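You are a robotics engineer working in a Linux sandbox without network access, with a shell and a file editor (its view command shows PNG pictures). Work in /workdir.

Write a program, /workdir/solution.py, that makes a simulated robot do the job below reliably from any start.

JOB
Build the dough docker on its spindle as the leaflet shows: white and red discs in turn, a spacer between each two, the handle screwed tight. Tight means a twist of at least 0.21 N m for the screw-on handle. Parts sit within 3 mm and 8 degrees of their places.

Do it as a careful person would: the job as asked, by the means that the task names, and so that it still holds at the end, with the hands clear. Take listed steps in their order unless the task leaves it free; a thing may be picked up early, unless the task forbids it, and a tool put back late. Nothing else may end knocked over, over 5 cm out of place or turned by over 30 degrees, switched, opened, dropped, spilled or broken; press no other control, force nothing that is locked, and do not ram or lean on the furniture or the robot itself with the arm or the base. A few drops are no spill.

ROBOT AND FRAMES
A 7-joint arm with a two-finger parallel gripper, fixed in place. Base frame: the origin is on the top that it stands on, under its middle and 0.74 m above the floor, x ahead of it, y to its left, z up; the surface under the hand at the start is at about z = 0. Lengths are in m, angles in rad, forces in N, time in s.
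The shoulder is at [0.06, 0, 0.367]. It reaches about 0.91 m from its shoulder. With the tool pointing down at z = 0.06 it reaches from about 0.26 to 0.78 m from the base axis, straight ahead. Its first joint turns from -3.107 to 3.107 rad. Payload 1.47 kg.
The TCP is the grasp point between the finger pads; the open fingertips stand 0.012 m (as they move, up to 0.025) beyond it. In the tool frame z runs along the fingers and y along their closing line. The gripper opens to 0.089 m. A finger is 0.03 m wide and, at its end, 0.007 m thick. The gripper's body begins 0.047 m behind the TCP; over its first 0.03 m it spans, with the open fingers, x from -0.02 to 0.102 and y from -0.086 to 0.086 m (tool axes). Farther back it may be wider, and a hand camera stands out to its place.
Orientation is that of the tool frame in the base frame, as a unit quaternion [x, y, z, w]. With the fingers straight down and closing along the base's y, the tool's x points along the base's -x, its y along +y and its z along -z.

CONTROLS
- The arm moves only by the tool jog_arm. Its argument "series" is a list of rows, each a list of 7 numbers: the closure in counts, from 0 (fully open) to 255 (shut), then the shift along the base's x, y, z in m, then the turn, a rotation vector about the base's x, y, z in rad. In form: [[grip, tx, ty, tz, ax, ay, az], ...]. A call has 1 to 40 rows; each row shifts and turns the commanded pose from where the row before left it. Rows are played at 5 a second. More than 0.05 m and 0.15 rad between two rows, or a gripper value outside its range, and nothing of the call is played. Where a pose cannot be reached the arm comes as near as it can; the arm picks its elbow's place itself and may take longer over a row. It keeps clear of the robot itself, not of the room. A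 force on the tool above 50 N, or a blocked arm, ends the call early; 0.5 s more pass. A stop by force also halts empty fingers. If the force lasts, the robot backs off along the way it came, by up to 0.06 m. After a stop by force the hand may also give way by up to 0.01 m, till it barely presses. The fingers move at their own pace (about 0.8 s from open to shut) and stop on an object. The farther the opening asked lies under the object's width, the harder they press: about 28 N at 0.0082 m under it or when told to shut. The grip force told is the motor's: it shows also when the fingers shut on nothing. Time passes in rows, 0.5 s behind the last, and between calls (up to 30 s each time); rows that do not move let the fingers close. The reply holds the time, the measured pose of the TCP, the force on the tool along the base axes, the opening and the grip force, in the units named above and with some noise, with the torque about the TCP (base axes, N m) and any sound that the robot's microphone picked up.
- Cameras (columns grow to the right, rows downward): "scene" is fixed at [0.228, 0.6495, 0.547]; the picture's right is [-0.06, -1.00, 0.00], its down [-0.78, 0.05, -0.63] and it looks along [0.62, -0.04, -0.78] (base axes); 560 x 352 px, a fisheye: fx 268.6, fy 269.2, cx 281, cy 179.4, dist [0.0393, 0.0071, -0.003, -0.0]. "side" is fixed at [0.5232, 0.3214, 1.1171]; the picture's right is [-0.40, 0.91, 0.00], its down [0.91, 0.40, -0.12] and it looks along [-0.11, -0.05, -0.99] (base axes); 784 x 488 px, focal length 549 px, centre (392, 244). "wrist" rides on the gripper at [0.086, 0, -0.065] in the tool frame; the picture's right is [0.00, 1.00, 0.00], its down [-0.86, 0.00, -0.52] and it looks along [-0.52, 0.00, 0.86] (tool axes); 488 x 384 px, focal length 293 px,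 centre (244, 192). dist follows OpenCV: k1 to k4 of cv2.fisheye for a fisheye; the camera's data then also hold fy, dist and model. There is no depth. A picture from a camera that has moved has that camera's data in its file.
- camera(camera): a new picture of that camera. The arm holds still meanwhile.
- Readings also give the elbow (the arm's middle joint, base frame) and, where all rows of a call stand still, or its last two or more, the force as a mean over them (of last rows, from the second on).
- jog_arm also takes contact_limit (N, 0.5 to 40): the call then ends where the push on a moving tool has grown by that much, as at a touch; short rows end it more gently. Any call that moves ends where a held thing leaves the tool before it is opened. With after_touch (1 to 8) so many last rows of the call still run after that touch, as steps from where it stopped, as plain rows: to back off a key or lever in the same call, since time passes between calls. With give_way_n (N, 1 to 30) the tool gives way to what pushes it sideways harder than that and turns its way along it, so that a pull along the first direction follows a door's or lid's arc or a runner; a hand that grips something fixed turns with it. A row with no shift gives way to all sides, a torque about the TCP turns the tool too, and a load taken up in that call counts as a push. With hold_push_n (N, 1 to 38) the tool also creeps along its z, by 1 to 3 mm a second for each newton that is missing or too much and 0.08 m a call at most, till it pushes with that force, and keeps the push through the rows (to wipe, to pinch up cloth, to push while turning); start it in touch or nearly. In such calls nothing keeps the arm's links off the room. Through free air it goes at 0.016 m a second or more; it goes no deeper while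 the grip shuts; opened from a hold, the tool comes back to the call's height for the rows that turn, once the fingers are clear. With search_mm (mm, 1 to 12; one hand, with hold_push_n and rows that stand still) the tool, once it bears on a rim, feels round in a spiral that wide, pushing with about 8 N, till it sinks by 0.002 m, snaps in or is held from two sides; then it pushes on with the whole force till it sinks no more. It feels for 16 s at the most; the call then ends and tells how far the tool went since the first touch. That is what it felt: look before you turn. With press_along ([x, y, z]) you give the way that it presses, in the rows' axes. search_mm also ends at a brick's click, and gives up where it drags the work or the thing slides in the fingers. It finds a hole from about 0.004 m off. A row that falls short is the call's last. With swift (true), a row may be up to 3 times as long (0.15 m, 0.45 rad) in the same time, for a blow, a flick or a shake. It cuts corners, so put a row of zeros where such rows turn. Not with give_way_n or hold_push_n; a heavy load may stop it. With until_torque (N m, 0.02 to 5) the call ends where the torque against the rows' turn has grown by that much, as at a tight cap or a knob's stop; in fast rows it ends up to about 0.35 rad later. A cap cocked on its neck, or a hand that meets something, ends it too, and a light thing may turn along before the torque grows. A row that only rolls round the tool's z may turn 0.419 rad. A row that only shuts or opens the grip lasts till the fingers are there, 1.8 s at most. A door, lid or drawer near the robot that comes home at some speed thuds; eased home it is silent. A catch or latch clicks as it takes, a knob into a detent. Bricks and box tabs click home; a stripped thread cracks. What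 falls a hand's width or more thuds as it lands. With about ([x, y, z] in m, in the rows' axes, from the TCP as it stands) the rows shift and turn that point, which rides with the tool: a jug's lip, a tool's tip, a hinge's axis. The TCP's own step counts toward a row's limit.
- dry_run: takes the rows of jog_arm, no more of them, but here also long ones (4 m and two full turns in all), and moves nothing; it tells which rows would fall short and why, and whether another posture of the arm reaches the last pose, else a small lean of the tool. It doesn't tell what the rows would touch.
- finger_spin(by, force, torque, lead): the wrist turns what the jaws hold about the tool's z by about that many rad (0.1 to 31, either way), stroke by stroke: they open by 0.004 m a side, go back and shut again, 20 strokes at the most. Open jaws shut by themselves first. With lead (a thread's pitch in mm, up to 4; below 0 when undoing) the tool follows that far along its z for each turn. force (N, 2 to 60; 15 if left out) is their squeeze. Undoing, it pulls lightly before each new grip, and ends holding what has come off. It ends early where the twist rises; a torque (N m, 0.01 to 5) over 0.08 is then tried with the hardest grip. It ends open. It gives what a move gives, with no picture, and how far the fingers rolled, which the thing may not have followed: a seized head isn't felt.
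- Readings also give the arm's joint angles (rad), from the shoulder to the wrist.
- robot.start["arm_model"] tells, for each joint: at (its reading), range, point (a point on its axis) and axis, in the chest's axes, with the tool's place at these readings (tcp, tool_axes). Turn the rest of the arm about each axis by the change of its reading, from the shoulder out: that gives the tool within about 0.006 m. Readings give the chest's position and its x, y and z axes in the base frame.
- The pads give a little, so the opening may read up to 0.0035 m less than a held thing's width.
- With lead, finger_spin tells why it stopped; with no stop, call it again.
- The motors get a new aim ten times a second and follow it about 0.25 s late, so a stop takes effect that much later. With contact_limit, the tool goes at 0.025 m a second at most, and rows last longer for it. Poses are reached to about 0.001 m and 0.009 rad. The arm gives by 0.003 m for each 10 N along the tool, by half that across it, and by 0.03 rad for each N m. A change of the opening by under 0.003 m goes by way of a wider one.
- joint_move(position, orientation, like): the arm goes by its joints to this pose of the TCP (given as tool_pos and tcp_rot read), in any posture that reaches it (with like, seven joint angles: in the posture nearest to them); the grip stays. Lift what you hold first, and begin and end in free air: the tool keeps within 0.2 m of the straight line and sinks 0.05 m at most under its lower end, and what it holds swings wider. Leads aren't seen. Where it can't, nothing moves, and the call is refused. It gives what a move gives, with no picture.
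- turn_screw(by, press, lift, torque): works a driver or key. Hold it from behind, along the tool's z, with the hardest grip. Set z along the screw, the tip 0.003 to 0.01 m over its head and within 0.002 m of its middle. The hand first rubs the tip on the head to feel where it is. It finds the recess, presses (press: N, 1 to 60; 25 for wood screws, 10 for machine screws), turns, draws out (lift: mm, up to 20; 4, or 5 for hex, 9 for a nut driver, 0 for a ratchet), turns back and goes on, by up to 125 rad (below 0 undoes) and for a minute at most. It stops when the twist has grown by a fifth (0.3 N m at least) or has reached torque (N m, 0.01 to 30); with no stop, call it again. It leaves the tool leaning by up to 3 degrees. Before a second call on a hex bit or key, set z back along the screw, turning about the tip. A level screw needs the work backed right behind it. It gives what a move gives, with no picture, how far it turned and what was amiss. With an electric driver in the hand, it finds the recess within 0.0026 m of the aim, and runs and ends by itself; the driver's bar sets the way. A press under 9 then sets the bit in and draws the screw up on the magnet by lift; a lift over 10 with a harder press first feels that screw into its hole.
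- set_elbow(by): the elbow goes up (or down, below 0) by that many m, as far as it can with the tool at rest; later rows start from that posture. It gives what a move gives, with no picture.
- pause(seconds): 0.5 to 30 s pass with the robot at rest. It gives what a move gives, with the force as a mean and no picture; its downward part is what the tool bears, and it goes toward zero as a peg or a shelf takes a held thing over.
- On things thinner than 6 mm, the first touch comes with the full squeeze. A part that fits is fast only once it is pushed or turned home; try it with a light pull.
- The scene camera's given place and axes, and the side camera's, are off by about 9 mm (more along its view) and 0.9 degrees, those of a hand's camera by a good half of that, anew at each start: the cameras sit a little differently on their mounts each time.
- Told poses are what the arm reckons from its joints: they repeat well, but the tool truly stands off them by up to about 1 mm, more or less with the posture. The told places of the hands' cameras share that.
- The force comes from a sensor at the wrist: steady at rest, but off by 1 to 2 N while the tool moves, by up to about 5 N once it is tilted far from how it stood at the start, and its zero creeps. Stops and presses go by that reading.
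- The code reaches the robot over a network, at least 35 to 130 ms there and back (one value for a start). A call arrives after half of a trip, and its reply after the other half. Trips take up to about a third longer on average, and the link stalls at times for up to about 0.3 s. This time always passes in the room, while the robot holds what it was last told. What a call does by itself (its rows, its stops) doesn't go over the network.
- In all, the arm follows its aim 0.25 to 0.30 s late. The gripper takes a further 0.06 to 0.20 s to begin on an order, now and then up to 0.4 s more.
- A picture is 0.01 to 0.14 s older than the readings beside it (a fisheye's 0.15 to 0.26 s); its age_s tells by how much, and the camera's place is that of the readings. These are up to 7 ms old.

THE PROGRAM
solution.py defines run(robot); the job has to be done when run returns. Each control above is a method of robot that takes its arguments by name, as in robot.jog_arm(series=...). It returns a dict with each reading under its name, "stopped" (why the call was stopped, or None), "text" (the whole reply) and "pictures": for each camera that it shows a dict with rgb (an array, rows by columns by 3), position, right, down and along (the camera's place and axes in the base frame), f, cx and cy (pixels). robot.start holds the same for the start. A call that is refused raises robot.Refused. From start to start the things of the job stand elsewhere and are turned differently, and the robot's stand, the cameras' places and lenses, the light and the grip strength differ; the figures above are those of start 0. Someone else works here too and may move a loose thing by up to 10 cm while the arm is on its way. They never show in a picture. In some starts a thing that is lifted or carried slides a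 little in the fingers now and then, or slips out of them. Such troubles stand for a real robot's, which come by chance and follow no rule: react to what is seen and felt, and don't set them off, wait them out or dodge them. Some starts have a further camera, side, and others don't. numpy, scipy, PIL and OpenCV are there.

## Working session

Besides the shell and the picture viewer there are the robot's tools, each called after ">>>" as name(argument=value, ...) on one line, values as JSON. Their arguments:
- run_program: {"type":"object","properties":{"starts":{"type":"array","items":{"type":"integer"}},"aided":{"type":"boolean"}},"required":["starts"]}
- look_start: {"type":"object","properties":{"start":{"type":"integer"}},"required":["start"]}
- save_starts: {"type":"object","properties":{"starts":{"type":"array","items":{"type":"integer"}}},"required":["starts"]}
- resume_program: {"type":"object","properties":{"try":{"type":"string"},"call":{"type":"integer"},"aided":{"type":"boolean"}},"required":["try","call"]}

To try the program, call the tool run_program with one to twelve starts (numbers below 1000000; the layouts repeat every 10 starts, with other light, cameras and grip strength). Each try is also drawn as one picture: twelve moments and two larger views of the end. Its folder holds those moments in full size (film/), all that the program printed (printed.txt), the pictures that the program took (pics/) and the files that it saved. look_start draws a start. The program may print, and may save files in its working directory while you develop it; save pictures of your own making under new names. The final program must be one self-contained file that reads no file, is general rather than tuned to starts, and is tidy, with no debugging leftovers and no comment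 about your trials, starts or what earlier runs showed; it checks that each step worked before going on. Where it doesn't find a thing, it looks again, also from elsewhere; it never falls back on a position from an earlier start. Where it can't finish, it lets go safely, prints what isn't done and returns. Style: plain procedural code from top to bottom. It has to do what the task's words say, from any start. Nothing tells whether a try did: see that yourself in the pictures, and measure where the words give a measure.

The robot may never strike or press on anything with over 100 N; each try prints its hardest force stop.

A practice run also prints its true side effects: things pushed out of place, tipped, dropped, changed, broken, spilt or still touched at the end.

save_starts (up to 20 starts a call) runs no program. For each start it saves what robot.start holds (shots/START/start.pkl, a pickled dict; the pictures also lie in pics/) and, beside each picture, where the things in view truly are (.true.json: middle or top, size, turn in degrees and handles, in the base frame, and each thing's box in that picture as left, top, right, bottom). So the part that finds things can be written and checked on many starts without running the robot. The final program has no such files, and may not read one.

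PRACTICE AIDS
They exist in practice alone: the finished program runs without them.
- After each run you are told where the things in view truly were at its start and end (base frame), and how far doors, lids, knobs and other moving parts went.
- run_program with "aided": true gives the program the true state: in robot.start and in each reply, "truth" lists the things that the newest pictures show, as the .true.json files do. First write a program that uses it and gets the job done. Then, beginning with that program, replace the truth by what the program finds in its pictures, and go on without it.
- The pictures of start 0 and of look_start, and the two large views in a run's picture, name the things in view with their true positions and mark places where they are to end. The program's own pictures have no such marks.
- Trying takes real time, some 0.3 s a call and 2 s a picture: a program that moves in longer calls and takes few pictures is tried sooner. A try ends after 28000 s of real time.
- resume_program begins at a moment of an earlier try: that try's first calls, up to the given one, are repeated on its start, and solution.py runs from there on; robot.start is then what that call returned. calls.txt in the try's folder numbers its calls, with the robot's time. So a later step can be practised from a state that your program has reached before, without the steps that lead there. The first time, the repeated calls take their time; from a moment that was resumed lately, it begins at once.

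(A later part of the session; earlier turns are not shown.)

```bash
cd /workdir && cat src/c_see.py src/d_find.py
```

```text
# ---------------------------------------------------------------- pictures

def view_of(picture, opening, mount):
    u, _, vt = np.linalg.svd(np.c_[picture["right"], picture["down"], picture["along"]])
    view = Record(told=(np.array(picture["position"], float), u @ vt), f=picture["f"],
                  centre=np.array([picture["cx"], picture["cy"]]) - 0.5,
                  image=cv2.GaussianBlur(picture["rgb"].astype(np.float32), (0, 0), 0.6))
    axes = view.told[1] @ CAMERA_AXES.T
    view.tool = view.told[0] - axes @ CAMERA_PLACE, axes
    view.tones = np.log(view.image + 10)
    place_camera(view, mount)
    view.clear = np.zeros(view.image.shape[:2], np.float32)
    view.clear[3:-3, 3:-3] = 1
    tip = fingertip(opening)
    for side in (-1, 1):
        finger = np.array([[x, side * (opening / 2 + y), z] for x in (-0.016, 0.017)
                           for y, z in ((0, tip), (0.008, tip), (0, tip - 0.065), (0.035, tip - 0.065))])
        corners = project(view, view.tool[0] + finger @ axes.T)
        cv2.fillConvexPoly(view.clear, cv2.convexHull(corners.round().astype(np.int32)), 0)
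    return view


def place_camera(view, mount):
    p, axes = view.told
    view.eye, view.axes = p + axes @ mount[:3], axes @ turn(mount[3:])


def project(view, points):
    q = (points - view.eye) @ view.axes
    return view.centre + view.f * q[..., :2] / np.maximum(q[..., 2:], 1e-3)


def sample(image, pixels, method=cv2.INTER_LINEAR):
    """The image's values at the pixels, and zero outside it."""
    grid = np.clip(pixels, -9, 9999).reshape(len(pixels), -1, 2).astype(np.float32)
    return cv2.remap(image, grid, None, method).reshape(pixels.shape[:-1] + image.shape[2:])


def plan_of(view, z, cell):
    """The pixels of a level grid at height z over what the view shows nearby, and the grid's points."""
    rows, columns = view.clear.shape
    corners = np.array([[0, 0], [columns, 0], [0, rows], [columns, rows]])
    rays = unit(np.c_[(corners - view.centre) / view.f, np.ones(4)] @ view.axes.T)
    ends = view.eye[:2] + rays[:, :2] * view.eye[2] / np.maximum(-rays[:, 2:], 0.3)
    low = np.clip(np.minimum(ends.min(0), view.eye[:2]), view.eye[:2] - 0.5, None)
    high = np.clip(np.maximum(ends.max(0), view.eye[:2]), None, view.eye[:2] + 0.5)
    x, y = np.meshgrid(np.arange(low[0], high[0], cell), np.arange(low[1], high[1], cell))
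    points = np.dstack([x, y, 0 * x + z])
    return project(view, points), points


def smoothed(view, cell):
    return cv2.GaussianBlur(view.tones, (0, 0), max(0.4 * cell * view.f / view.eye[2], 0.3))


def stencil(radius, cell):
    """The offsets of a square filter's cells, as complex numbers."""
    steps = np.arange(-int(radius / cell), int(radius / cell) + 1) * cell
    return steps[None] + 1j * steps[:, None]


def filtered(plan, kernel):
    return cv2.filter2D(plan, -1, kernel.astype(np.float32), borderType=cv2.BORDER_CONSTANT)


def edge_field(view, pixels, cell):
    """Per grid cell, the direction across its edge as a doubled angle; faint edges count for little."""
    plan = sample(smoothed(view, cell), pixels)
    gx, gy = cv2.Sobel(plan, -1, 1, 0) / 8, cv2.Sobel(plan, -1, 0, 1) / 8
    weight = cv2.erode(sample(view.clear, pixels), None, iterations=2) / ((gx ** 2 + gy ** 2).sum(2) + 0.003)
    return (gx ** 2 - gy ** 2).sum(2) * weight, (2 * gx * gy).sum(2) * weight


def match_edges(field, weight, normal):
    kernel = weight / weight.sum() * unit_complex(normal) ** 2
    return filtered(field[0], kernel.real) + filtered(field[1], kernel.imag)


def unit_complex(z):
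    return z / np.maximum(abs(z), 1e-9)


def peaks(score, least, most=12):
    rows, columns = np.nonzero((score > least) & (score == cv2.dilate(score, np.ones((15, 15)))))
    return sorted(zip(rows, columns), key=lambda at: -score[at])[:most]


# ---------------------------------------------------------------- outlines of the things

def circle(radius, z, count):
    normals = heading((np.arange(count) + 0.5) * 2 * np.pi / count)
    return radius * normals + z * UP, np.cross(UP, normals), normals


def square(half, z, count, share):
    normals = np.repeat(heading(np.arange(4) * np.pi / 2), count, 0)
    tangents = np.cross(UP, normals)
    along = np.tile(np.linspace(-share, share, count), 4)[:, None]
    return half * (normals + along * tangents) + z * UP, tangents, normals


def rim(eye, radius, z, count, rounding, outward=1):
    """The line that the eye sees of a rounded rim; also whether it sees the wall there."""
    points, tangents, normals = circle(radius, z, count)
    wall, face, sight = outward * normals, np.sign(z) * UP, unit(eye - points)
    on_wall, on_face = np.sum(wall * sight, 1, keepdims=True), np.sum(face * sight, 1, keepdims=True)
    bulge = unit(np.where(on_wall * on_face < 0, abs(on_face) * wall + abs(on_wall) * face, wall + face))
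    return points + rounding * (bulge - wall - face), tangents, on_wall[:, 0] > 0.12


def upright(foot, low, high, count):
    return foot + np.linspace(low, high, count)[:, None] * UP, np.tile(UP, (count, 1))


def seen_through(points, eye, z, radius):
    """Whether the sight lines to the points cross height z within the radius of the axis."""
    crossing = points + (z - points[:, 2:]) / (eye[2] - points[:, 2:]) * (eye - points)
    return np.hypot(crossing[:, 0], crossing[:, 1]) < radius


def behind_post(points, eye, radius, top):
    way = eye - points
    share = -np.sum(points[:, :2] * way[:, :2], 1) / np.sum(way[:, :2] ** 2, 1)
    nearest = points + np.clip(share, 0, 1)[:, None] * way
    return (np.hypot(nearest[:, 0], nearest[:, 1]) < radius) & (nearest[:, 2] < top + radius)


def disc_outline(eye, phase):
    pieces = [(*rim(eye, G.hub, G.dh, 48, G.dr)[:2], True), (*square(G.hole, G.hz, 7, 0.7)[:2], True)]
    pins = heading(phase + np.arange(12) * np.pi / 6)
    across = unit(np.cross(pins, eye - 0.025 * pins))
    edges = [(pins * r + side * across * (G.pin - 0.15 * (r - 0.0245)), pins - 0.15 * side * across)
             for r in (0.0225, 0.0245, 0.0265) for side in (-1, 1)] + [(G.tip * pins, across)]
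    return pieces + [(points, tangents, ~seen_through(points, eye, 0.006, 0.0208)) for points, tangents in edges]


def spacer_outline(eye):
    bore = rim(eye, G.ri, -G.rh, 36, G.rri, -1)
    return [(*rim(eye, G.ro, G.rh, 48, G.rro)[:2], True), (*rim(eye, G.ri, G.rh, 36, G.rri, -1)[:2], True),
            rim(eye, G.ro, -G.rh, 48, G.rro), (*bore[:2], seen_through(bore[0], eye, 0.005, 0.0098))]


G = Record(hub=0.019, dh=0.006, dr=0.001, hole=0.00715, hz=0.0058, pin=0.0019, tip=0.029, ro=0.016, ri=0.0105, rh=0.005, rro=0.0008, rri=0.0003)
def handle_outline(eye):
    half, corner, top = 0.0125, 0.0036, 0.0375
    toward = unit(eye * [1, 1, 0])
    flats, arcs, flange = square(half, top, 6, 0.65), circle(corner, top, 12), circle(0.015, -0.0335, 36)
    pieces = [(*flats[:2], flats[2] @ toward < 0.2), (*flange[:2], flange[2] @ toward > 0.3),
              (arcs[0] + np.sign(arcs[2]) * (half - corner), arcs[1], arcs[2] @ toward < 0.2)]
    for side in (-1, 1):
        normal = about_z(side * np.arccos(min(0.014 / np.hypot(eye[0], eye[1]), 1))) @ toward
        pieces.append((*upright(np.sign(normal) * (half - corner) + corner * normal, -0.026, 0.032, 16), True))
    return pieces


def spindle_outline(eye, stack_top):
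    half, toward = 0.0068, unit(eye * [1, 1, 0])
    bare = stack_top <= COLLAR_TOP
    shoulder, collar, holder = square(half, SHAFT_TOP, 6, 0.7), circle(0.0149, COLLAR_TOP, 36), square(0.077, 0.0557, 14, 0.9)
    tip = circle(0.003, STUD_TOP, 16)
    pieces = [(*shoulder[:2], ~behind_post(shoulder[0], eye, 0.005, STUD_TOP) & (stack_top < SHAFT_TOP)),
              (*collar[:2], ~behind_post(collar[0], eye, 0.011, STUD_TOP) & bare),
              (*holder[:2], ~behind_post(holder[0], eye, 0.016 if bare else 0.031, STUD_TOP if bare else stack_top)),
              (*tip[:2], tip[2] @ toward < -0.3)]
    for x in (-half, half):
        for y in (-half, half):
            points, tangents = upright(np.array([x, y, 0]), 0.095, 0.2, 22)
            outermost = (x * eye[0] > half ** 2) != (y * eye[1] > half ** 2)
            pieces.append((points, tangents, outermost & (points[:, 2] > stack_top + 0.003)))
    return pieces + [(*upright(side * 0.0039 * np.cross(UP, toward), 0.216, 0.223, 6), True) for side in (-1, 1)]


def outline(thing, eye):
    """Points on the edges that the eye can see, and their tangents, in the base frame."""
    p, axes = thing.pose
    local = (eye - p) @ axes
    if thing.kind == "spindle":
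        pieces = spindle_outline(local, thing.stack_top)
    elif thing.kind == "handle":
        pieces = handle_outline(local)
    elif thing.kind == "spacer":
        pieces = spacer_outline(local)
    else:
        pieces = disc_outline(local, PIN_PHASE[thing.kind])
    visible = np.concatenate([np.broadcast_to(shown, len(points)) for points, _, shown in pieces])
    points, tangents = (np.vstack([piece[i] for piece in pieces])[visible] for i in (0, 1))
    return p + points @ axes.T, tangents @ axes.T


# ---------------------------------------------------------------- fitting outlines to pictures

def match_outline(view, thing, reach):
    """Looks for an edge within `reach` pixels of each outline point.

    Gives the points, how far each is off its edge in pixels, that offset's gradient in space, and the edges' clarity.
    """
    points, tangents = outline(thing, view.eye)
    pixels = project(view, points)
    along = unit(project(view, points + 1e-4 * tangents) - pixels + 1e-12)
    across = along @ [[0, 1], [-1, 0]]
    steps = np.arange(-reach - 1.5, reach + 1.6, 0.5)
    grid = pixels[:, None, None] + steps[:, None, None] * across[:, None, None] + np.c_[-1:2] * along[:, None, None]
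    profile = sample(view.image, grid, cv2.INTER_CUBIC).mean(2)
    slope, steps = np.linalg.norm(profile[:, 2:] - profile[:, :-2], axis=2), steps[2:-2]
    before, here, after = slope[:, :-2], slope[:, 1:-1], slope[:, 2:]
    merit = here * (here >= before) * (here > after) * np.exp(-0.5 * (steps / reach) ** 2)
    best = np.arange(len(points)), merit.argmax(1)
    bend = np.minimum(before[best] - 2 * here[best] + after[best], -1e-6)
    offset = np.clip(-steps[best[1]] - 0.25 * (before[best] - after[best]) / bend, -reach - 1, reach + 1)
    clarity = np.minimum(here[best] / (4 + 0.12 * profile.mean((1, 2))), 1) * (merit[best] > 0)
    q = (points - view.eye) @ view.axes
    depth = np.maximum(q[:, 2:], 1e-3)
    gradient = view.f / depth * np.c_[across, -np.sum(across * q[:, :2], 1, keepdims=True) / depth] @ view.axes.T
    shown = sample(view.clear, grid[:, [0, -1], 1]).min(1) > 0.9
    return Record(points=points[shown], offset=offset[shown], gradient=gradient[shown], clarity=clarity[shown],
                  share=shown.mean())


def edge_weights(match, offset, reach):
    return match.clarity ** 2 / (1 + (offset / (0.3 * reach)) ** 2) / 0.7 ** 2


def levers(match, pivot):
    """How the offsets change as the outline shifts, and turns about the pivot."""
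    return np.c_[match.gradient, np.cross(match.points - pivot, match.gradient)]


def fit(view, thing, spread, reaches=(4, 3, 2, 1.5), frame=np.eye(3)):
    """A copy of the thing, moved onto the picture's edges. `spread` is how unsure its pose is in the given frame."""
    found = Record(**vars(thing))
    to_frame = np.kron(np.eye(2), frame.T)
    stiffness = to_frame.T @ np.diag(np.asarray(spread, float) ** -2) @ to_frame
    for reach in reaches:
        p, axes = found.pose
        match = match_outline(view, found, reach)
        slopes, step = levers(match, p), np.zeros(6)
        drift = np.r_[p - thing.pose[0], turn_vector(axes @ thing.pose[1].T)]
        for _ in range(3):
            weighted = slopes.T * edge_weights(match, match.offset + slopes @ step, reach)
            step = -np.linalg.solve(weighted @ slopes + stiffness, weighted @ match.offset + stiffness @ drift)
        found.pose = p + step[:3], turn(step[3:]) @ axes
    agreement = match.clarity * np.exp(-((match.offset + slopes @ step) / 0.7) ** 2)
    found.score, found.share = agreement.sum() / max(len(agreement), 40), match.share
    return found


# ---------------------------------------------------------------- finding the things

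ON_TABLE = [0.004, 0.004, 0.001, 0.002, 0.002, 0.3]


def best_fit(view, things, *settings):
    return max((fit(view, thing, *settings) for thing in things), key=lambda found: found.score)


def hues(view):
    tones = cv2.GaussianBlur(view.tones, (0, 0), 1.5)
    return tones[..., [0, 2]] - tones[..., 1:2]


def learn_colours(w, views):
    """The hues of the grey holder and of the table round it, in this light."""
    def typical(offsets):
        pixels = [project(view, w.spindle.pose[0] + offsets) for view in views]
        return np.median(np.vstack([sample(hues(view), at)[sample(view.clear, at) > 0.9]
                                    for view, at in zip(views, pixels)]), 0)
    w.grey = typical(circle(0.055, HOLDER_TOP, 40)[0])
    w.table_hue = typical(circle(0.14, 0, 60)[0]) - w.grey


def mark_colours(w, view):
    """Masks of the picture: table and brown wood."""
    hue = hues(view) - w.grey
    depth = np.clip(hue @ w.table_hue / (w.table_hue @ w.table_hue), 0.5, 2.0)
    table = np.linalg.norm(hue - depth[..., None] * w.table_hue, axis=2) < 0.025 + 0.04 * depth
    view.table = view.clear * table
    view.brown = view.clear * (~table & (hue[..., 0] > 0.08) & (hue[..., 1] < -0.3 * hue[..., 0]))


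def spot_holder(view, stack_top):
    """Likely poses of the spindle, from the square top of its holder."""
    cell = 0.003
    pixels, points = plan_of(view, HOLDER_TOP, cell)
    field = edge_field(view, pixels, cell)
    yaws, scores = np.arange(30) * np.pi / 60, []
    for yaw in yaws:
        at = stencil(0.115, cell) * np.exp(-1j * yaw)
        on_edge = np.exp(-((np.maximum(abs(at.real), abs(at.imag)) - 0.077) / cell) ** 2)
        scores.append(match_edges(field, on_edge, np.where(abs(at.real) > abs(at.imag), 1, 1j) * np.exp(1j * yaw)))
    score, best = np.max(scores, 0), np.argmax(scores, 0)
    guesses = [Record(kind="spindle", pose=(points[at] * [1, 1, 0], about_z(yaws[best[at]])), stack_top=stack_top)
               for at in peaks(score, 0.3, 3)]
    found = [fit(view, guess, [0.004, 0.004, 0.005, 0.012, 0.012, 0.1], (5, 4, 3, 2, 1.5)) for guess in guesses]
    return [thing for thing in found if thing.score > 0.55 and thing.share > 0.55]


def spot_discs(view, floor):
    """Discs lying at height `floor`, from the twelvefold beat of their pins."""
    cell = 0.00125
    pixels, points = plan_of(view, floor + 0.006, cell)
    plan = sample(smoothed(view, cell), pixels) @ np.float32([[1, 0.3], [-1, 0.3], [0, 0.3]])
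    at = stencil(0.03, cell)
    band = np.exp(-((abs(at) - 0.0245) / 0.003) ** 2)
    band /= band.sum()
    wave = band * unit_complex(at) ** 12
    beat = filtered(plan, wave.real) + 1j * filtered(plan, wave.imag)
    variance = filtered(plan ** 2, band) - filtered(plan, band) ** 2
    score = np.sqrt(2 * abs(beat) ** 2 / (np.maximum(variance, 0) + 0.004)).max(2).astype(np.float32)
    found = []
    for at in peaks(score * sample(view.clear, pixels), 0.35):
        hub = np.median(sample(view.tones, project(view, points[at] + circle(0.0145, 0.006, 24)[0])), 0)
        kind = "red" if hub[0] - hub[1] > 0.25 else "white"
        yaws = np.angle(beat[at][int(kind == "white")]) / 12 - PIN_PHASE[kind] + np.arange(3) * np.pi / 6
        found.append(best_fit(view, [Record(kind=kind, pose=(points[at], about_z(yaw))) for yaw in yaws], ON_TABLE))
        found[-1].hint = score[at]  #D
    return [thing for thing in found if thing.score > 0.55 and thing.share > 0.6]


def spot_spacers(view, floor):
    """Spacers lying at height `floor`, from the two circles of their top."""
    cell = 0.00125
    pixels, points = plan_of(view, floor + 0.01, cell)
    at = stencil(0.019, cell)
    rims = np.exp(-((abs(at) - 0.0158) / cell) ** 2) + np.exp(-((abs(at) - 0.0105) / cell) ** 2)
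    score = match_edges(edge_field(view, pixels, cell), rims, at)
    found = []
    for at in peaks(score, 0.5):
        sight = (points[at] - view.eye) / (view.eye[2] - points[at][2]) * [1, 1, 0]
        middles = [points[at] - 0.005 * UP + drop * sight for drop in (0, 0.005, 0.01)]
        found.append(best_fit(view, [Record(kind="spacer", pose=(p, np.eye(3))) for p in middles], ON_TABLE, (2, 1.5)))
        found[-1].hint = score[at]  #D
    return found


def spot_handles(view, floor):
    """Handles standing at height `floor`, from a narrow brown patch all along their axis."""
    cell = 0.003
    _, points = plan_of(view, floor, cell)
    plans = [sample(view.brown, project(view, points + z * UP)) for z in (0.012, 0.03, 0.05, 0.07)]
    score = np.min([cv2.blur(plan, (7, 7)) for plan in plans], 0) - cv2.blur(np.mean(plans, 0), (25, 25))
    found = [best_fit(view, [Record(kind="handle", pose=(points[at] + HEIGHT["handle"] / 2 * UP, about_z(yaw)))
                             for yaw in np.arange(6) * np.pi / 12], ON_TABLE) for at in peaks(score, 0.35, 4)]
    return [thing for thing in found if thing.score > 0.4 and thing.share > 0.6]


def table_round(view, thing):
    """The share of table in a ring round the thing's foot."""
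    ring = project(view, thing.pose[0] * [1, 1, 0] + circle(RADIUS[thing.kind] + 0.012, 0, 36)[0])
    return sample(view.table, ring).sum() / max(sample(view.clear, ring).sum(), 12)


def spot_parts(w, view, floor=0.0):
    """All loose parts that the view shows lying at height `floor`."""
    parts = spot_discs(view, floor)
    for thing in spot_handles(view, floor) + spot_spacers(view, floor):
        if table_round(view, thing) > 0.55 and all(gap(thing, other) > 0.025 for other in parts):
            parts.append(thing)
    return [thing for thing in parts if not hidden_by_leaflet(w, view, thing.pose[0])]


def hidden_by_leaflet(w, view, point):
    """Whether the leaflet stands between the camera and the point, so that what shows there is only print."""
    if w.leaflet is None:
        return False
    corner, side, top = on_leaflet(w.leaflet[None], np.array([0, 1, 0]), np.array([0, 0, 1]))[0]
    across, up, share = np.linalg.lstsq(np.c_[side - corner, top - corner, point - view.eye], point - corner, rcond=None)[0]
    return abs(across) < LEAFLET_WIDTH / 2 and 0 < up < LEAFLET_LENGTH and -0.03 < share < 1


def gap(a, b):
    return np.linalg.norm((a.pose[0] - b.pose[0])[:2])


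def on_leaflet(guesses, across, up):
    """Points of the sheet, for each guess (x, y, yaw) of the middle of its foot and the way it leans."""
    foot, away = guesses[:, None] * [1, 1, 0], heading(guesses[:, None, 2])
    return foot + across[:, None] * np.cross(UP, away) + up[:, None] * (np.cos(LEAFLET_SLOPE) * away + np.sin(LEAFLET_SLOPE) * UP)


def leaflet_contrast(views, guesses, margin):
    """How much brighter the views are just inside the border of each guessed sheet than just outside it."""
    long, short = np.linspace(-0.45, 0.45, 10) * LEAFLET_WIDTH, np.linspace(0.07, 0.93, 7) * LEAFLET_LENGTH

    def border(grown):
        side = 0 * short + LEAFLET_WIDTH / 2 + grown
        return on_leaflet(guesses, np.r_[long, long, -side, side],
                          np.r_[0 * long - grown, 0 * long + LEAFLET_LENGTH + grown, short, short])

    inner, outer, total = border(-margin), border(margin), 0
    normal = np.cos(LEAFLET_SLOPE) * UP - np.sin(LEAFLET_SLOPE) * heading(guesses[:, 2])
    for view in views:
        both = np.dstack([smoothed(view, margin)[..., 2], view.clear])
        inside, outside = sample(both, project(view, inner)), sample(both, project(view, outer))
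        contrast = np.clip(inside[..., 0] - outside[..., 0] - 0.1, -0.3, 0.3) * (inside[..., 1] * outside[..., 1] > 0.99)
        total += contrast.sum(1) * (np.sum((view.eye - guesses * [1, 1, 0]) * normal, 1) > 0.03)
    return total


def find_leaflet(w, views):
    """Where the leaflet stands, facing the holder, as (x, y, yaw), or None."""
    grid = np.meshgrid(np.arange(0.09, 0.42, 0.025), np.arange(-0.3, 0.31, 0.04), np.arange(48) * np.pi / 24)
    back, aside, yaw = (axis.reshape(-1, 1) for axis in grid)
    away = heading(yaw[:, 0])
    guesses = w.spindle.pose[0] * [1, 1, 0] + back * away + aside * np.cross(UP, away) + yaw * UP
    nudges = np.stack(np.meshgrid(*[[-1, 0, 1]] * 3), -1).reshape(-1, 3) * [1, 1, 5]
    for margin, kept in ((0.025, 200), (0.018, 100), (0.013, 50), (0.01, 20), (0.007, 20)):
        best = guesses[np.argsort(-leaflet_contrast(views, guesses, margin))[:kept]]
        guesses = (best[:, None] + 0.5 * margin * nudges).reshape(-1, 3)
    contrast = leaflet_contrast(views, guesses, 0.007)
    return guesses[contrast.argmax()] if contrast.max() > 2 else None
```

```bash
cd /workdir && cat src/e_plan.py src/f_survey.py
```

```text
# ---------------------------------------------------------------- keeping clear

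def hand_balls(opening):
    """Balls (x, y, z, radius) in the tool frame that cover the fingers, the gripper's body and the camera."""
    tip, half = fingertip(opening), opening / 2
    side = [[x, half + 0.004 + 0.1 * back, tip - back, 0.005 + 0.1 * back]
            for x in (-0.011, 0, 0.011) for back in (0.005, 0.018, 0.032)]
    side += [[0, half + 0.014, tip - 0.05, 0.017], [0, half + 0.026, -0.055, 0.018], [0, 0.045, -0.085, 0.022],
             [0.004, 0.022, -0.077, 0.028], [0.004, 0.022, -0.115, 0.032]]
    middle = [[-0.042, 0, -0.11, 0.024], [0.094, 0, -0.078, 0.024], [0.066, 0, -0.103, 0.018], [0.038, 0, -0.128, 0.018],
              [0, 0, -0.15, 0.046], [0, 0, -0.2, 0.048], [0, 0, -0.247, 0.055]]
    return np.vstack([side, np.array(side) * [1, -1, 1, 1], middle])


def robot_balls(poses, opening, held=None):
    """The centres and radii of balls that cover the hand, what it holds and the forearm at each of the poses."""
    balls = hand_balls(opening)
    if held:
        ends = (-0.024, 0, 0.024) if held.kind == "handle" else (0,)
        rim = [held.pose[0] + held.pose[1] @ (point + z * UP)
               for point in circle(RADIUS[held.kind] - 0.006, 0, 8)[0] for z in ends]
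        balls = np.vstack([balls, np.c_[rim, np.full(len(rim), 0.014 if held.kind == "handle" else 0.006)]])
    centres = []
    for p, axes in poses:
        wrist = wrist_point((p, axes))
        span = np.clip(np.linalg.norm(wrist - SHOULDER), 0.06, UPPER_ARM + FOREARM)
        way, along = unit(wrist - SHOULDER), (span ** 2 + UPPER_ARM ** 2 - FOREARM ** 2) / (2 * span)
        above = np.cross(way, np.cross(UP, heading(azimuth(p))))
        elbow = SHOULDER + along * way + np.sqrt(max(UPPER_ARM ** 2 - along ** 2, 0)) * above
        centres.append(np.vstack([p + balls[:, :3] @ axes.T, np.linspace(wrist, elbow, 6)]))
    return np.array(centres), np.r_[balls[:, 3], np.full(6, 0.05)]


def beyond(*overshoots):
    """The distance from a solid, given how far a point lies outside each of its faces."""
    overshoots = np.array(overshoots)
    return np.linalg.norm(np.maximum(overshoots, 0), axis=0) + np.minimum(overshoots.max(0), 0)


def room_at(w, points, ignore=None):
    """The distance from each point to the nearest known thing on the table, the robot's own plate included."""
    x, y, z = np.moveaxis(points, -1, 0)
    distances = [beyond(abs(x) - 0.14, abs(y - 0.042) - 0.177, abs(z - 0.08) - 0.02), beyond(np.hypot(x, y) - 0.112, z - 0.1)]
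    if w.spindle:
        u, v, _ = np.moveaxis((points - w.spindle.pose[0]) @ w.spindle.pose[1], -1, 0)
        distances += [beyond(abs(u) - HOLDER_HALF, abs(v) - HOLDER_HALF, z - HOLDER_TOP),
                      beyond(np.hypot(u, v) - 0.03, z - w.spindle.stack_top), beyond(np.hypot(u, v) - 0.01, z - STUD_TOP)]
    if w.leaflet is not None:
        u, v, _ = np.moveaxis((points - w.leaflet * [1, 1, 0]) @ about_z(w.leaflet[2]), -1, 0)
        distances.append(beyond(z * np.cos(LEAFLET_SLOPE) - u * np.sin(LEAFLET_SLOPE), abs(v) - LEAFLET_WIDTH / 2,
                                z - LEAFLET_LENGTH * np.sin(LEAFLET_SLOPE), u - 0.2) - 0.005)
    for part in w.parts:
        if part is not ignore:
            p = part.pose[0]
            distances.append(beyond(np.hypot(x - p[0], y - p[1]) - RADIUS[part.kind], z - p[2] - HEIGHT[part.kind] / 2))
    return np.min(distances, 0)


def table_margin(w, points):
    """How far inside the part of the table that was seen bare the points lie, looked at from above."""
    cells = (points[..., :2] - w.map_corner) / MAP_CELL
    return sample(w.table_map, cells)


def clearance(w, poses, opening, held=None, ignore=None):
    """The least room that the robot has at the poses, and how deeply it dips low over ground that wasn't seen bare."""
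    centres, radii = robot_balls(poses, opening, held)
    room = room_at(w, centres, ignore) - radii
    room = np.where(radii > 0.015, np.minimum(room, centres[..., 2] - radii), room)
    doubt = np.minimum(radii + 0.01 - table_margin(w, centres), 0.14 + radii - centres[..., 2])
    return room.min(), max(doubt.max(), 0)


def in_reach(pose, margin=0.0):
    return WRIST_NEAREST + margin <= stretch(pose) <= WRIST_FARTHEST - margin and abs(to_polar(pose)[3]) < 2.6


def playable(w, poses):
    """Whether the arm says that it can follow the poses."""
    poses = poses[::-1][::len(poses) // 40 + 1][::-1]
    rows = [[w.grip, *(b[0] - a[0]).tolist(), *turn_vector(b[1] @ a[1].T).tolist()] for a, b in zip([w.aim] + poses, poses)]
    try:
        return "would fall short" not in w.robot.dry_run(series=rows)
    except w.robot.Refused:
        return False


# ---------------------------------------------------------------- travelling

def raised(pose, z):
    """The pose lifted to at least height z, leaning as far as the arm then needs."""
    polar = to_polar(pose)
    polar[2] = max(polar[2], z)
    while stretch(from_polar(polar)) < WRIST_NEAREST and polar[5] < 0.7:
        polar[5] += 0.02
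    while stretch(from_polar(polar)) > WRIST_FARTHEST - 0.005:
        polar[0] -= 0.005
    return from_polar(polar)


def route(w, goal, held=None):
    """The lowest way to the goal that keeps clear of everything."""
    opening = FULL_OPENING * (1 - w.grip / 255) if not held else GRIP_WIDTH[held.kind]
    needed = min(0.025, clearance(w, [w.aim, goal], opening, held)[0] - 0.003)
    for z in (0.0, 0.14, 0.2, 0.26, 0.3, 0.34, SAFE_HEIGHT):
        vias = [raised(pose, z) for pose in (w.aim, goal) if pose[0][2] < z - 0.005]
        if z == 0 and max(w.aim[0][2], goal[0][2]) > 0.2:
            continue
        path = sweep([w.aim] + vias + [goal])
        room, doubt = clearance(w, path, opening, held)
        if room >= needed and doubt <= clearance(w, [w.aim, goal], opening, held)[1] + 0.01:
            break
    return path


def travel(w, goal, held=None):
    return move(w, route(w, goal, held))


# ---------------------------------------------------------------- choosing a grip

def grip_pose(part, yaw, tilt):
    """Where the hand grips the part: the handle near its top, a flat part with the fingertips just off the ground."""
    p, axes = part.pose[0], hand_axes(yaw, tilt)
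    if part.kind == "handle":
        return p + 0.022 * UP, axes
    tip, sine, cosine = fingertip(GRIP_WIDTH[part.kind]), abs(np.sin(tilt)), np.cos(tilt)
    skim = 0.0018 - 0.001 * min(sine / 0.3, 1)
    rise = (0.004 if part.kind == "spacer" else 0.006) - skim
    covered = min(rise * cosine / max(sine, 1e-6), (0.03 - rise * sine) / cosine)
    ahead = tip * sine - 0.015 * cosine + (covered - rise * sine / cosine) / 2
    height = tip * cosine + 0.015 * sine + skim - HEIGHT[part.kind] / 2
    return p - np.sign(tilt) * ahead * heading(yaw) + height * UP, axes


def backed_off(pose, distance):
    return pose[0] - distance * pose[1][:, 2], pose[1]


def grip_yaws(part):
    """The hand's yaws at which both pads lie flat on the part, or on two of its pins each."""
    if part.kind == "spacer":
        return azimuth(part.pose[0]) + np.arange(24) * np.pi / 12
    if part.kind == "handle":
        return yaw_of(part.pose[1]) + np.arange(4) * np.pi / 2
    return yaw_of(part.pose[1]) + PIN_PHASE[part.kind] + np.pi / 12 + np.arange(12) * np.pi / 6


def opening_for(kind):
    return GRIP_WIDTH[kind] + 0.016


def grip_options(w, part):
    """Ways to grip the part, the best first: upright, with room all round, and well within reach."""
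    options = []
    for tilt in (0, 0.1, -0.1, 0.2, -0.2, 0.28, -0.28, 0.36, -0.36, 0.45, -0.45, 0.55, -0.55, 0.7, -0.7, 0.9, -0.9):
        if len(options) >= 6 and sorted(option.cost for option in options)[5] < abs(tilt):
            break
        for yaw in grip_yaws(part):
            pose = grip_pose(part, yaw, tilt)
            way_in = [backed_off(pose, distance) for distance in (0, 0.02, 0.05, STANDOFF)]
            if not all(in_reach(step, 0.003) for step in way_in):
                continue
            way_in += [raised(way_in[-1], z) for z in (0.15, 0.2, 0.25)]
            room, doubt = clearance(w, way_in, opening_for(part.kind), ignore=part)
            cost = abs(tilt) + 0.02 * abs(to_polar(pose)[3]) + 30 * max(0.014 - room, 0) + 2 * doubt
            cost += 0.5 * (part.kind == "handle" and tilt != 0) + 2 * (room < 0.003)
            if room > -0.003:
                options.append(Record(yaw=yaw, tilt=tilt, pose=pose, room=room, cost=cost))
    return sorted(options, key=lambda option: option.cost)


# ---------------------------------------------------------------- looking round

def look(w):
    picture = w.robot.camera(camera="wrist")["pictures"]["wrist"]
    view = view_of(picture, w.reading["width"], w.mount)
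    if w.grey is not None:
        mark_colours(w, view)
    return view


def overlook(point, z=0.35):
    """A pose high over the table from which the camera looks at the point, straight down if it can."""
    r = np.clip(distance_out(point) - 0.04, 0.34, 0.66)
    lean = np.clip(np.arctan2(r + 0.04 - distance_out(point), z + 0.1) - 0.54, -0.8, -0.2)
    return from_polar([r, azimuth(point), z, 0, 0, lean])


def look_from(w, pose):
    travel(w, pose)
    return look(w)


def find_spindle(w):
    """Looks for the holder, first from where the hand is and then ever farther round. Returns the view that shows it."""
    az = azimuth(w.aim[0])
    turns = [0, 0, -0.5, 0.5, -1.0, 1.0, -1.5, 1.5, -2.0, 2.0]
    poses = [w.aim] + [from_polar([0.4, az + by, SAFE_HEIGHT, 0, 0, -0.55]) for by in turns[1:] if abs(az + by) < 1.7]
    for pose in poses:
        move(w, sweep([w.aim, pose]))
        view = look(w)
        found = spot_holder(view, w.spindle.stack_top if w.spindle else COLLAR_TOP)
        if found:
            w.spindle = max(found, key=lambda thing: thing.score * thing.share)
            w.spindle.pose = w.spindle.pose[0] * [1, 1, 0], about_z(yaw_of(w.spindle.pose[1]))
            return view
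    raise Trouble("the spindle wasn't found")


def ring_of_lookouts(w, radius, phase=0.0):
    centre = w.spindle.pose[0]
    return [overlook(centre + radius * heading(azimuth(centre) + phase + i * np.pi / 3)) for i in range(6)]


def merge(known, sightings, within):
    """Adds the sightings to the list of things; each replaces what was known of the same thing. Returns their entries."""
    entries = []
    for seen in sightings:
        same = [thing for thing in known if thing.kind == seen.kind and gap(thing, seen) < within]
        entries.append(min(same, key=lambda thing: gap(thing, seen)) if same else Record())
        vars(entries[-1]).update(vars(seen))
        if not same:
            known.append(entries[-1])
    return entries


def landmarks(kind, x, y, z, yaw):
    if kind != "spindle":
        return np.array([[x, y, z]])
    corners = 0.1 * heading(yaw + np.pi / 4 + np.arange(4) * np.pi / 2) + HOLDER_TOP * UP
    return np.vstack([corners, [COLLAR_TOP * UP] * 2, [SHAFT_TOP * UP] * 2]) + [x, y, z]


def calibrate(w, views):
    """Finds how the camera really sits on the hand, so that all views agree on where the spindle and the discs are."""
    things, sightings = [], []
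    for view in views:
        seen = spot_discs(view, 0.0) + spot_holder(view, COLLAR_TOP)
        for thing, entry in zip(seen, merge(things, seen, 0.028)):
            yaw = wrap(yaw_of(thing.pose[1]) - yaw_of(w.spindle.pose[1]), np.pi / 2) + yaw_of(w.spindle.pose[1])
            level = thing.pose[1] @ about_z(-yaw_of(thing.pose[1]))
            pixels = project(view, thing.pose[0] + landmarks(thing.kind, 0, 0, 0, yaw) @ level.T)
            sightings.append((view, [entry is other for other in things].index(True), pixels))
    first = np.array([[*thing.pose[0][:2], HEIGHT.get(thing.kind, 0) / 2, yaw_of(w.spindle.pose[1])] for thing in things])

    def misfit(unknowns):
        mount, places = unknowns[:6], unknowns[6:].reshape(-1, 4)
        for view in views:
            place_camera(view, mount)
        errors = [(project(view, landmarks(things[i].kind, *places[i])) - pixels).ravel() / 0.5
                  for view, i, pixels in sightings]
        return np.concatenate(errors + [mount / np.repeat([0.01, 0.02], 3), ((places - first) / [1, 1, 0.0007, 1]).ravel()])

    unknowns = np.r_[w.mount, first.ravel()]
    for tolerance in (10.0, 1.5):
        unknowns = least_squares(misfit, unknowns, loss="cauchy", f_scale=tolerance, x_scale=0.001, max_nfev=25).x
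    w.mount = unknowns[:6]
    left = misfit(unknowns)  #D
    dbg("mount", w.mount * 1000, "sightings", len(sightings), "misfit", np.percentile(abs(left), [50, 90]) * 0.5)  #D
    for view in views:
        place_camera(view, w.mount)
    for thing, (x, y, z, yaw) in zip(things, unknowns[6:].reshape(-1, 4)):
        if thing.kind == "spindle":
            w.spindle.pose = np.array([x, y, z]), about_z(yaw)


def map_table(w, views):
    """Maps how far each spot lies inside the table that was seen bare, or covered only by the holder and the parts."""
    w.map_corner = w.spindle.pose[0][:2] - 0.8
    x, y = np.meshgrid(*[corner + MAP_CELL * np.arange(int(1.6 / MAP_CELL)) for corner in w.map_corner])
    ground = np.dstack([x, y, 0 * x])
    bare = np.max([sample(cv2.erode(view.table, None), project(view, ground)) for view in views], 0) > 0.9
    known = room_at(w, ground) < 0.02
    open_ground = cv2.morphologyEx((bare | known).astype(np.uint8), cv2.MORPH_CLOSE, np.ones((5, 5)))
    w.table_map = cv2.distanceTransform(open_ground, cv2.DIST_L2, 5) * MAP_CELL


def take_stock(w, view, floor=0.0):
    """Enters the parts that the view shows in the list of loose parts, and returns them."""
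    return merge(w.parts, spot_parts(w, view, floor), 0.02)


def survey(w):
    """Finds the spindle, calibrates the camera, and maps the leaflet, the table and the loose parts."""
    views = [find_spindle(w)]
    centre = w.spindle.pose[0]
    poses = [(centre + 0.33 * UP, hand_axes(azimuth(centre) + twist, 0.2)) for twist in (-1.8, 1.8)]
    for pose in poses + ring_of_lookouts(w, 0.23):
        move(w, sweep([w.aim, pose]))
        views.append(look(w))
    calibrate(w, views)
    calibrate(w, views)
    learn_colours(w, views)
    for view in views:
        mark_colours(w, view)
    w.leaflet = find_leaflet(w, views)
    for view in views:
        take_stock(w, view)
    map_table(w, views)
    dbg("spindle", w.spindle.pose[0], np.degrees(yaw_of(w.spindle.pose[1])), "leaflet", w.leaflet)  #D
    dbg("parts", [(part.kind[:3], part.pose[0][:2].round(3).tolist()) for part in w.parts])  #D
```

```bash
cd /workdir && cat src/g_pick.py src/h_mount.py src/y_run.py w/harness.py w/build.sh w/brief.sh w/dev.py
```

```text
# ---------------------------------------------------------------- picking up

def compose(a, b):
    return a[0] + a[1] @ b[0], a[1] @ b[1]


def inverse(pose):
    return -pose[0] @ pose[1], pose[1].T


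def apart(a, b):
    return np.linalg.norm(a[0] - b[0]), np.linalg.norm(turn_vector(a[1] @ b[1].T))


def forget(w, part):
    w.parts = [other for other in w.parts if other is not part]


def known(w, kind):
    return [part for part in w.parts if part.kind == kind]


def search(w, kind, near=None):
    """Looks from ever more places until a part of that kind shows."""
    poses = [overlook(near, 0.28)] if near is not None else []
    poses += ring_of_lookouts(w, 0.2, np.pi / 6) + ring_of_lookouts(w, 0.3)
    for pose in poses:
        if known(w, kind):
            return
        take_stock(w, look_from(w, pose))
    if not known(w, kind):
        raise Trouble(f"no {NAME[kind]} was found")


def plan_grip(w, parts):
    """The best grip on any of the parts that the arm can follow, with a liking for the one that the hand is over."""
    options = []
    for part in parts:
        for option in grip_options(w, part):
            option.part, option.standoff = part, backed_off(option.pose, STANDOFF)
            distance, angle = apart(option.standoff, w.aim)
            option.lined_up = distance < 0.015 and angle < 0.15
            options.append(option)
    for option in sorted(options, key=lambda option: option.cost - 0.15 * option.lined_up)[:25]:
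        if playable(w, ([] if option.lined_up else route(w, option.standoff)) + [option.standoff, option.pose]):
            return option
    return None


def holding(w, kind):
    return abs(w.reading["width"] - GRIP_WIDTH[kind]) < 0.004


def close_on(w, option):
    """Goes down round the part, grips and lifts it. Returns it with its pose in the tool frame, or None."""
    part = option.part
    move(w, [backed_off(option.pose, STANDOFF - 0.01)])
    move(w, [option.pose], contact_limit=5)
    dbg("  at grip: off", (w.pose[0] - option.pose[0]) * 1000, w.reading["ft_force"])  #D
    if apart(w.pose, option.pose)[0] > 0.003:
        move(w, [option.standoff])
        return None
    p, axes = compose(inverse((w.pose[0], option.pose[1])), part.pose)
    set_fingers(w, 0)
    dbg("  closed", w.reading["width"], w.reading["ft_force"])  #D
    if holding(w, part.kind):
        held = Record(kind=part.kind, pose=(p * [1, 0, 1], axes), tilt=option.tilt)
        forget(w, part)
        move(w, [(w.aim[0] + 0.004 * UP, w.aim[1]), option.standoff], step=0.02)
        return held
    set_fingers(w, opening_for(part.kind))
    move(w, [option.standoff])
    return None


def pick(w, kind):
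    """Finds a part of that kind, looks at it from close by and picks it up."""
    near, sure = None, []
    for _ in range(14):
        search(w, kind, near)
        option = plan_grip(w, sure or known(w, kind))
        if option is None:
            raise Trouble(f"there is no room to grip a {NAME[kind]}")
        dbg("pick", kind, option.part.pose[0], "twist %.2f tilt %.2f room %.3f cost %.2f" % (to_polar(option.pose)[3], option.tilt, option.room, option.cost), option.lined_up)  #D
        near = option.part.pose[0]
        if sure and option.lined_up:
            held, sure = close_on(w, option), []
            if held:
                return held
            continue
        w.grip = counts(opening_for(kind))
        travel(w, option.standoff)
        sure = [part for part in take_stock(w, look(w)) if part is option.part]
        if not sure:
            forget(w, option.part)
    raise Trouble(f"a {NAME[kind]} couldn't be picked up")


def hand_for(held, foot, yaw, z):
    """The hand's pose that has the held part level, turned to `yaw`, with its underside z above the point `foot`."""
    return compose((foot + (z + HEIGHT[held.kind] / 2) * UP, about_z(yaw)), inverse(held.pose))


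def set_aside(w, held):
    """Stands the held part on a nearby bare spot where it can be gripped anew from straight above."""
    spots = np.array([from_polar([r, az, 0, 0, 0, 0])[0] for r in np.arange(0.32, 0.66, 0.02)
                      for az in azimuth(w.spindle.pose[0]) + np.arange(-1.2, 1.2, 0.04)])
    room = np.minimum(table_margin(w, spots) + 0.02, np.minimum(room_at(w, spots), room_at(w, spots + 0.06 * UP)))
    costs = np.linalg.norm(spots - w.aim[0] * [1, 1, 0], axis=1) + 15 * np.maximum(0.09 - room, 0)
    yaw_now = yaw_of(compose(w.aim, held.pose)[1]) - azimuth(w.aim[0])
    for spot in spots[np.argsort(costs)[:30]]:
        for by in (0, 0.5, -0.5, 1, -1, 1.6, -1.6):
            yaw = yaw_now + azimuth(spot) + by
            down, above = hand_for(held, spot, yaw, -0.002), hand_for(held, spot, yaw, 0.085)
            if in_reach(down, 0.01) and in_reach(above, 0.01) and clearance(w, [down, above], opening_for(held.kind))[0] > 0.01:
                dbg("  set aside at", spot, by)  #D
                if not (travel(w, above, held) and holding(w, held.kind)):
                    return
                move(w, [down], contact_limit=3)
                w.parts.append(Record(kind=held.kind, pose=compose(w.pose, held.pose)))
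                set_fingers(w, opening_for(held.kind))
                move(w, [above], step=0.025)
                return
    raise Trouble(f"there is no room to put the {NAME[held.kind]} down")


# ---------------------------------------------------------------- putting parts on the spindle

IN_HAND = [0.003, 0.001, 0.003, 0.02, 0.1, 0.03]
SPINDLE_SPREAD = [0.003, 0.003, 0.0015, 0.003, 0.003, 0.03]


def measure_held(w, view, held):
    """Updates where the part sits in the fingers."""
    guess = Record(kind=held.kind, pose=compose(view.tool, held.pose))
    found = fit(view, guess, IN_HAND, (6, 4, 3, 2, 1.5), view.tool[1])
    pose = compose(inverse(view.tool), found.pose)
    keep("held_%d" % len(LOG), held)  #D
    dbg("  held", pose[0] * 1000, "change", (pose[0] - held.pose[0]) * 1000, np.degrees(turn_vector(pose[1] @ held.pose[1].T)).round(1), "score %.2f share %.2f" % (found.score, found.share))  #D
    if np.linalg.norm(np.cross(pose[0] - held.pose[0], unit(pose[0] - CAMERA_PLACE))) < 0.0015:
        found = fit(view, guess, [0.0001, 0.0003, 0.00005, 0.002, 0.002, 0.01], (3, 2, 1.5), view.tool[1])
        pose = compose(inverse(view.tool), found.pose)
    held.pose = pose
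    return found


def measure_spindle(w, view):
    found = fit(view, w.spindle, SPINDLE_SPREAD, (4, 3, 2, 1.5))
    dbg("  spindle", (found.pose[0] + found.pose[1][:, 2] * SHAFT_TOP - w.spindle.pose[0] - SHAFT_TOP * UP) * 1000, np.degrees(turn_vector(found.pose[1] @ w.spindle.pose[1].T)).round(2), "score %.2f share %.2f" % (found.score, found.share))  #D
    return found


def threading_yaw(w, held):
    """A turn of the part that fits the shaft, suits the wrist, and shows the camera bare table behind the part."""
    count = 4 if held.kind in PIN_PHASE else 16
    costs = {}
    for yaw in yaw_of(w.spindle.pose[1]) + np.arange(count) * 2 * np.pi / count:
        poses = [hand_for(held, w.spindle.pose[0], yaw, z) for z in (HOVER, 0.16)]
        eye, part = compose(poses[0], (CAMERA_PLACE, CAMERA_AXES))[0], compose(poses[0], held.pose)[0]
        behind = part + (part - eye) * part[2] / (eye[2] - part[2])
        backdrop = min(table_margin(w, behind[None])[0], room_at(w, behind), 0.06)
        costs[yaw] = 0.01 * abs(to_polar(poses[0])[3]) - backdrop + 9 * (not all(map(in_reach, poses)))
    return min(costs, key=costs.get)


def palm_limit(held):
    """How low the part's underside can be guided before the tip of the spindle nears the gripper's body."""
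    reach = (held.pose[0][2] + PALM) / max(abs(held.pose[1][2, 2]), 0.8)
    return STUD_TOP + 0.005 - reach - HEIGHT[held.kind] / 2


def line_up(w, held):
    """Brings the part over the spindle and measures both in one picture. Returns the spindle's axis and the part's yaw."""
    yaw = threading_yaw(w, held)
    travel(w, hand_for(held, w.spindle.pose[0], yaw, HOVER), held)
    if not holding(w, held.kind):
        return None
    view = look(w)
    measure_held(w, view, held)
    spindle = measure_spindle(w, view)
    axis = spindle.pose[0] + SHAFT_TOP * (spindle.pose[1][:, 2] - UP)
    return axis, yaw + wrap(yaw_of(spindle.pose[1]) - yaw_of(w.spindle.pose[1]))


def underside(w, held, axis):
    return compose(w.pose, held.pose)[0][2] - HEIGHT[held.kind] / 2 - axis[2]


def lower(w, held, axis, yaw, z, force):
    """Lowers the part along the axis until its underside is at height z or it bears on something. Returns that height."""
    goal = hand_for(held, axis, yaw, z)
    ok = move(w, [goal], contact_limit=force)
    dbg("  down", ok, "z %.4f of %.4f" % (underside(w, held, axis), z), "off", (w.pose[0] - goal[0])[:2] * 1000, w.reading["ft_force"], w.reading["width"])  #D
    return underside(w, held, axis)


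def thread(w, held):
    """Guides the held part onto the shaft and lets it down. Returns whether it is on."""
    for _ in range(2):
        lined_up = line_up(w, held)
        if not lined_up:
            return False
        axis, yaw = lined_up
        move(w, [hand_for(held, axis, yaw, STUD_TOP + 0.008)])
        lowest = max(palm_limit(held), w.spindle.stack_top - 0.001)
        for nudge in ([0, 0], [1, 0], [-1, 0], [0, 1], [0, -1], [2, 0], [-2, 0]):
            aimed = axis + 0.0012 * (nudge[0] * unit(w.aim[1][:, 0] * [1, 1, 0]) + nudge[1] * w.aim[1][:, 1])
            if lower(w, held, aimed, yaw, SHAFT_TOP + 0.003, 4) > SHAFT_TOP + 0.007 or not holding(w, held.kind):
                break
            if lower(w, held, aimed, yaw, lowest, 8) < lowest + 0.005:
                set_fingers(w, GRIP_WIDTH[held.kind] + 0.012)
                move(w, [hand_for(held, axis, yaw, HOVER)])
                view = look(w)
                guess = Record(kind=held.kind, pose=(axis + (w.spindle.stack_top + HEIGHT[held.kind] / 2) * UP, about_z(yaw)))
                found = fit(view, guess, [0.001, 0.001, 0.004, 0.01, 0.01, 0.03])
                keep("top_%d" % len(LOG), guess)  #D
                dbg("  stack", (found.pose[0] - guess.pose[0]) * 1000, "score %.2f share %.2f" % (found.score, found.share))  #D
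                w.spindle.stack_top += HEIGHT[held.kind]
                return True
            move(w, [hand_for(held, aimed, yaw, SHAFT_TOP + 0.005)])
        move(w, [hand_for(held, axis, yaw, HOVER)])
    if holding(w, held.kind):
        set_aside(w, held)
    return False


def screw_on(w, held):
    lined_up = line_up(w, held)
    if not lined_up:
        return False
    axis, yaw = lined_up
    move(w, [hand_for(held, axis, yaw, STUD_TOP + 0.008)])
    lower(w, held, axis, yaw, w.spindle.stack_top, 4)
    for _ in range(5):
        before = underside(w, held, axis)
        reply = w.robot.finger_spin(by=31, force=20, torque=TIGHT, lead=1.25)
        note(w, reply)
        dbg("  spun", "z %.4f" % underside(w, held, axis), reply["text"][300:], {k: v for k, v in reply.items() if k not in ("text", "truth", "pictures")})  #D
        if underside(w, held, axis) < w.spindle.stack_top + 0.001 or underside(w, held, axis) > before - 0.001:
            break
    set_fingers(w, 0.06)
    shift(w, 0.07 * UP)
    look(w)
    return True


def mount(w, kind):
    for _ in range(6):
        held = pick(w, kind)
        if abs(held.tilt) > (0.02 if kind == "handle" else 0.6):
            set_aside(w, held)
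        elif (screw_on if kind == "handle" else thread)(w, held):
            return
    raise Trouble(f"a {NAME[kind]} couldn't be put on the spindle")


# ---------------------------------------------------------------- the job

def run(robot):
    w = Record(robot=robot, aim=(np.zeros(3), np.eye(3)), grip=0, mount=np.zeros(6), grey=None,
               spindle=None, leaflet=None, parts=[])
    note(w, robot.start)
    try:
        take_plain_posture(w)
        survey(w)
        keep("state", {k: v for k, v in vars(w).items() if k != "robot"})  #D
        for kind in ORDER + ["handle"]:
            mount(w, kind)
    except Trouble as trouble:
        print("Not done:", trouble)


# ---- development harness
import pickle, time
np.set_printoptions(precision=4, suppress=True, linewidth=200)
LOG = []
def dbg(*a):
    with open('dbg.txt', 'a') as f: print(f'[{len(LOG)}]', *a, file=f)
KEPT = {}
def keep(name, obj): KEPT[name] = pickle.loads(pickle.dumps(obj))
class Spy:
    def __init__(s, r): s.r = r; s.start = r.start; s.Refused = r.Refused
    def __getattr__(s, name):
        def call(**k):
            rep = getattr(s.r, name)(**k)
            LOG.append((name, k, rep))
            if rep.get('stopped') or 'out of reach' in rep['text'] or 'sound' in rep['text'].lower() or name in ('finger_spin',): dbg('   !', name, rep.get('tool_pos'), rep.get('width'), rep.get('ft_force'), rep.get('stopped'), [l for l in rep['text'].split('\n') if l.split(':')[0] not in ('clock','tool_pos','tcp_rot','ft_force','ft_torque','width','grasp_force','joint angles','elbow','chest position','chest axes')])
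            return rep
        return call
job = run
def run(robot):
    t0 = time.time()
    try: job(Spy(robot))
    finally:
        pickle.dump(LOG, open('log.pkl', 'wb')); pickle.dump(KEPT, open('kept.pkl', 'wb')); print('calls', len(LOG), 'real s', round(time.time() - t0), 'clock', [r['clock'] for _, _, r in LOG if 'clock' in r][-1])
#!/bin/bash
# build.sh [final | extra files...]
cd /workdir
if [ "$1" = final ]; then cat src/[a-y]_*.py | grep -v '#D$' > solution.py; else cat src/[a-y]_*.py "$@" w/harness.py > solution.py; fi
python -c "import ast;ast.parse(open('/workdir/solution.py').read())"
#!/bin/bash
# brief.sh run : condensed log
grep -v -E 'parts \[|down True|  stack|True$' /workdir/runs/$1/dbg.txt | cut -c1-${2:-200}
import pickle,glob,sys,time,json,os
os.environ['OMP_NUM_THREADS']='1'; os.environ['OPENBLAS_NUM_THREADS']='1'
for f in sorted(glob.glob('/workdir/src/[a-y]_*.py')): exec(compile(open(f).read(),f,'exec'))
np.set_printoptions(precision=4,suppress=True,linewidth=170)
def kind_of(t):
    return {'pin disc':'red' if t['size'][0]<0.0575 else 'white','spacer ring':'spacer','docker spindle':'spindle','screw-on handle':'handle'}.get(t['name'],t['name'])
def load(s):
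    S=pickle.load(open(f'/workdir/runs/008_start{s}/survey.pkl','rb')); T={}
    for r in S:
        for t in r['truth']: T[(t['name'],tuple(t['centre']))]=t
    T=[Record(kind=kind_of(t),p=np.array(t['centre']),yaw=np.radians(t['yaw']),size=t['size']) for t in T.values()]
    return [view_of(r['pictures']['wrist'],0.0887,np.zeros(6)) for r in S],T
STARTS=[0,1,2,3,4,5,16,7,8,9]
def draw(view,things,sc=2):
    im=cv2.resize(view.image[:,:,::-1].clip(0,255).astype(np.uint8),None,fx=sc,fy=sc,interpolation=cv2.INTER_CUBIC)
    for t in things:
        for p in project(view,outline(t,view.eye)[0]): cv2.circle(im,tuple(((p+0.5)*sc-0.5).round().astype(int).tolist()),1 if sc>2 else 0,(0,255,0),-1)
    return im
def dbg(*a): print(*a)
def replay(d,mount=None):
    L=pickle.load(open(f'/workdir/runs/{d}/log.pkl','rb')); K=pickle.load(open(f'/workdir/runs/{d}/kept.pkl','rb')); w=Record(**K['state'],kept=K); V={}; width=0.0887
    for i,(n,k,r) in enumerate(L):
        width=r.get('width',width)
        if n=='camera':
            v=view_of(r['pictures']['wrist'],width,w.mount); mark_colours(w,v); v.truth=r.get('truth',[]); v.width=width; V[i+1]=v
    return w,V,L
def crop(view,things,p,half=40,sc=4,gain=None):
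    c=project(view,p); im=cv2.getRectSubPix(view.image[:,:,::-1].copy(),(2*half,2*half),tuple(c.tolist()))
    im=im*(gain or 230/np.percentile(im,99)); im=cv2.resize(im,None,fx=sc,fy=sc,interpolation=cv2.INTER_CUBIC).clip(0,255).astype(np.uint8)
    for t,col in zip(things,[(0,255,0),(0,0,255),(255,128,0)]*9):
        for q in project(view,outline(t,view.eye)[0]): cv2.circle(im,tuple(((q-c+half)*sc-0.5).round().astype(int).tolist()),1,col,-1)
    return im
def tile(ims,cols,out='/workdir/w/a.png'):
    ims=list(ims)
    while len(ims)%cols: ims.append(ims[0]*0)
    cv2.imwrite(out,np.vstack([np.hstack(ims[i:i+cols]) for i in range(0,len(ims),cols)]))
```

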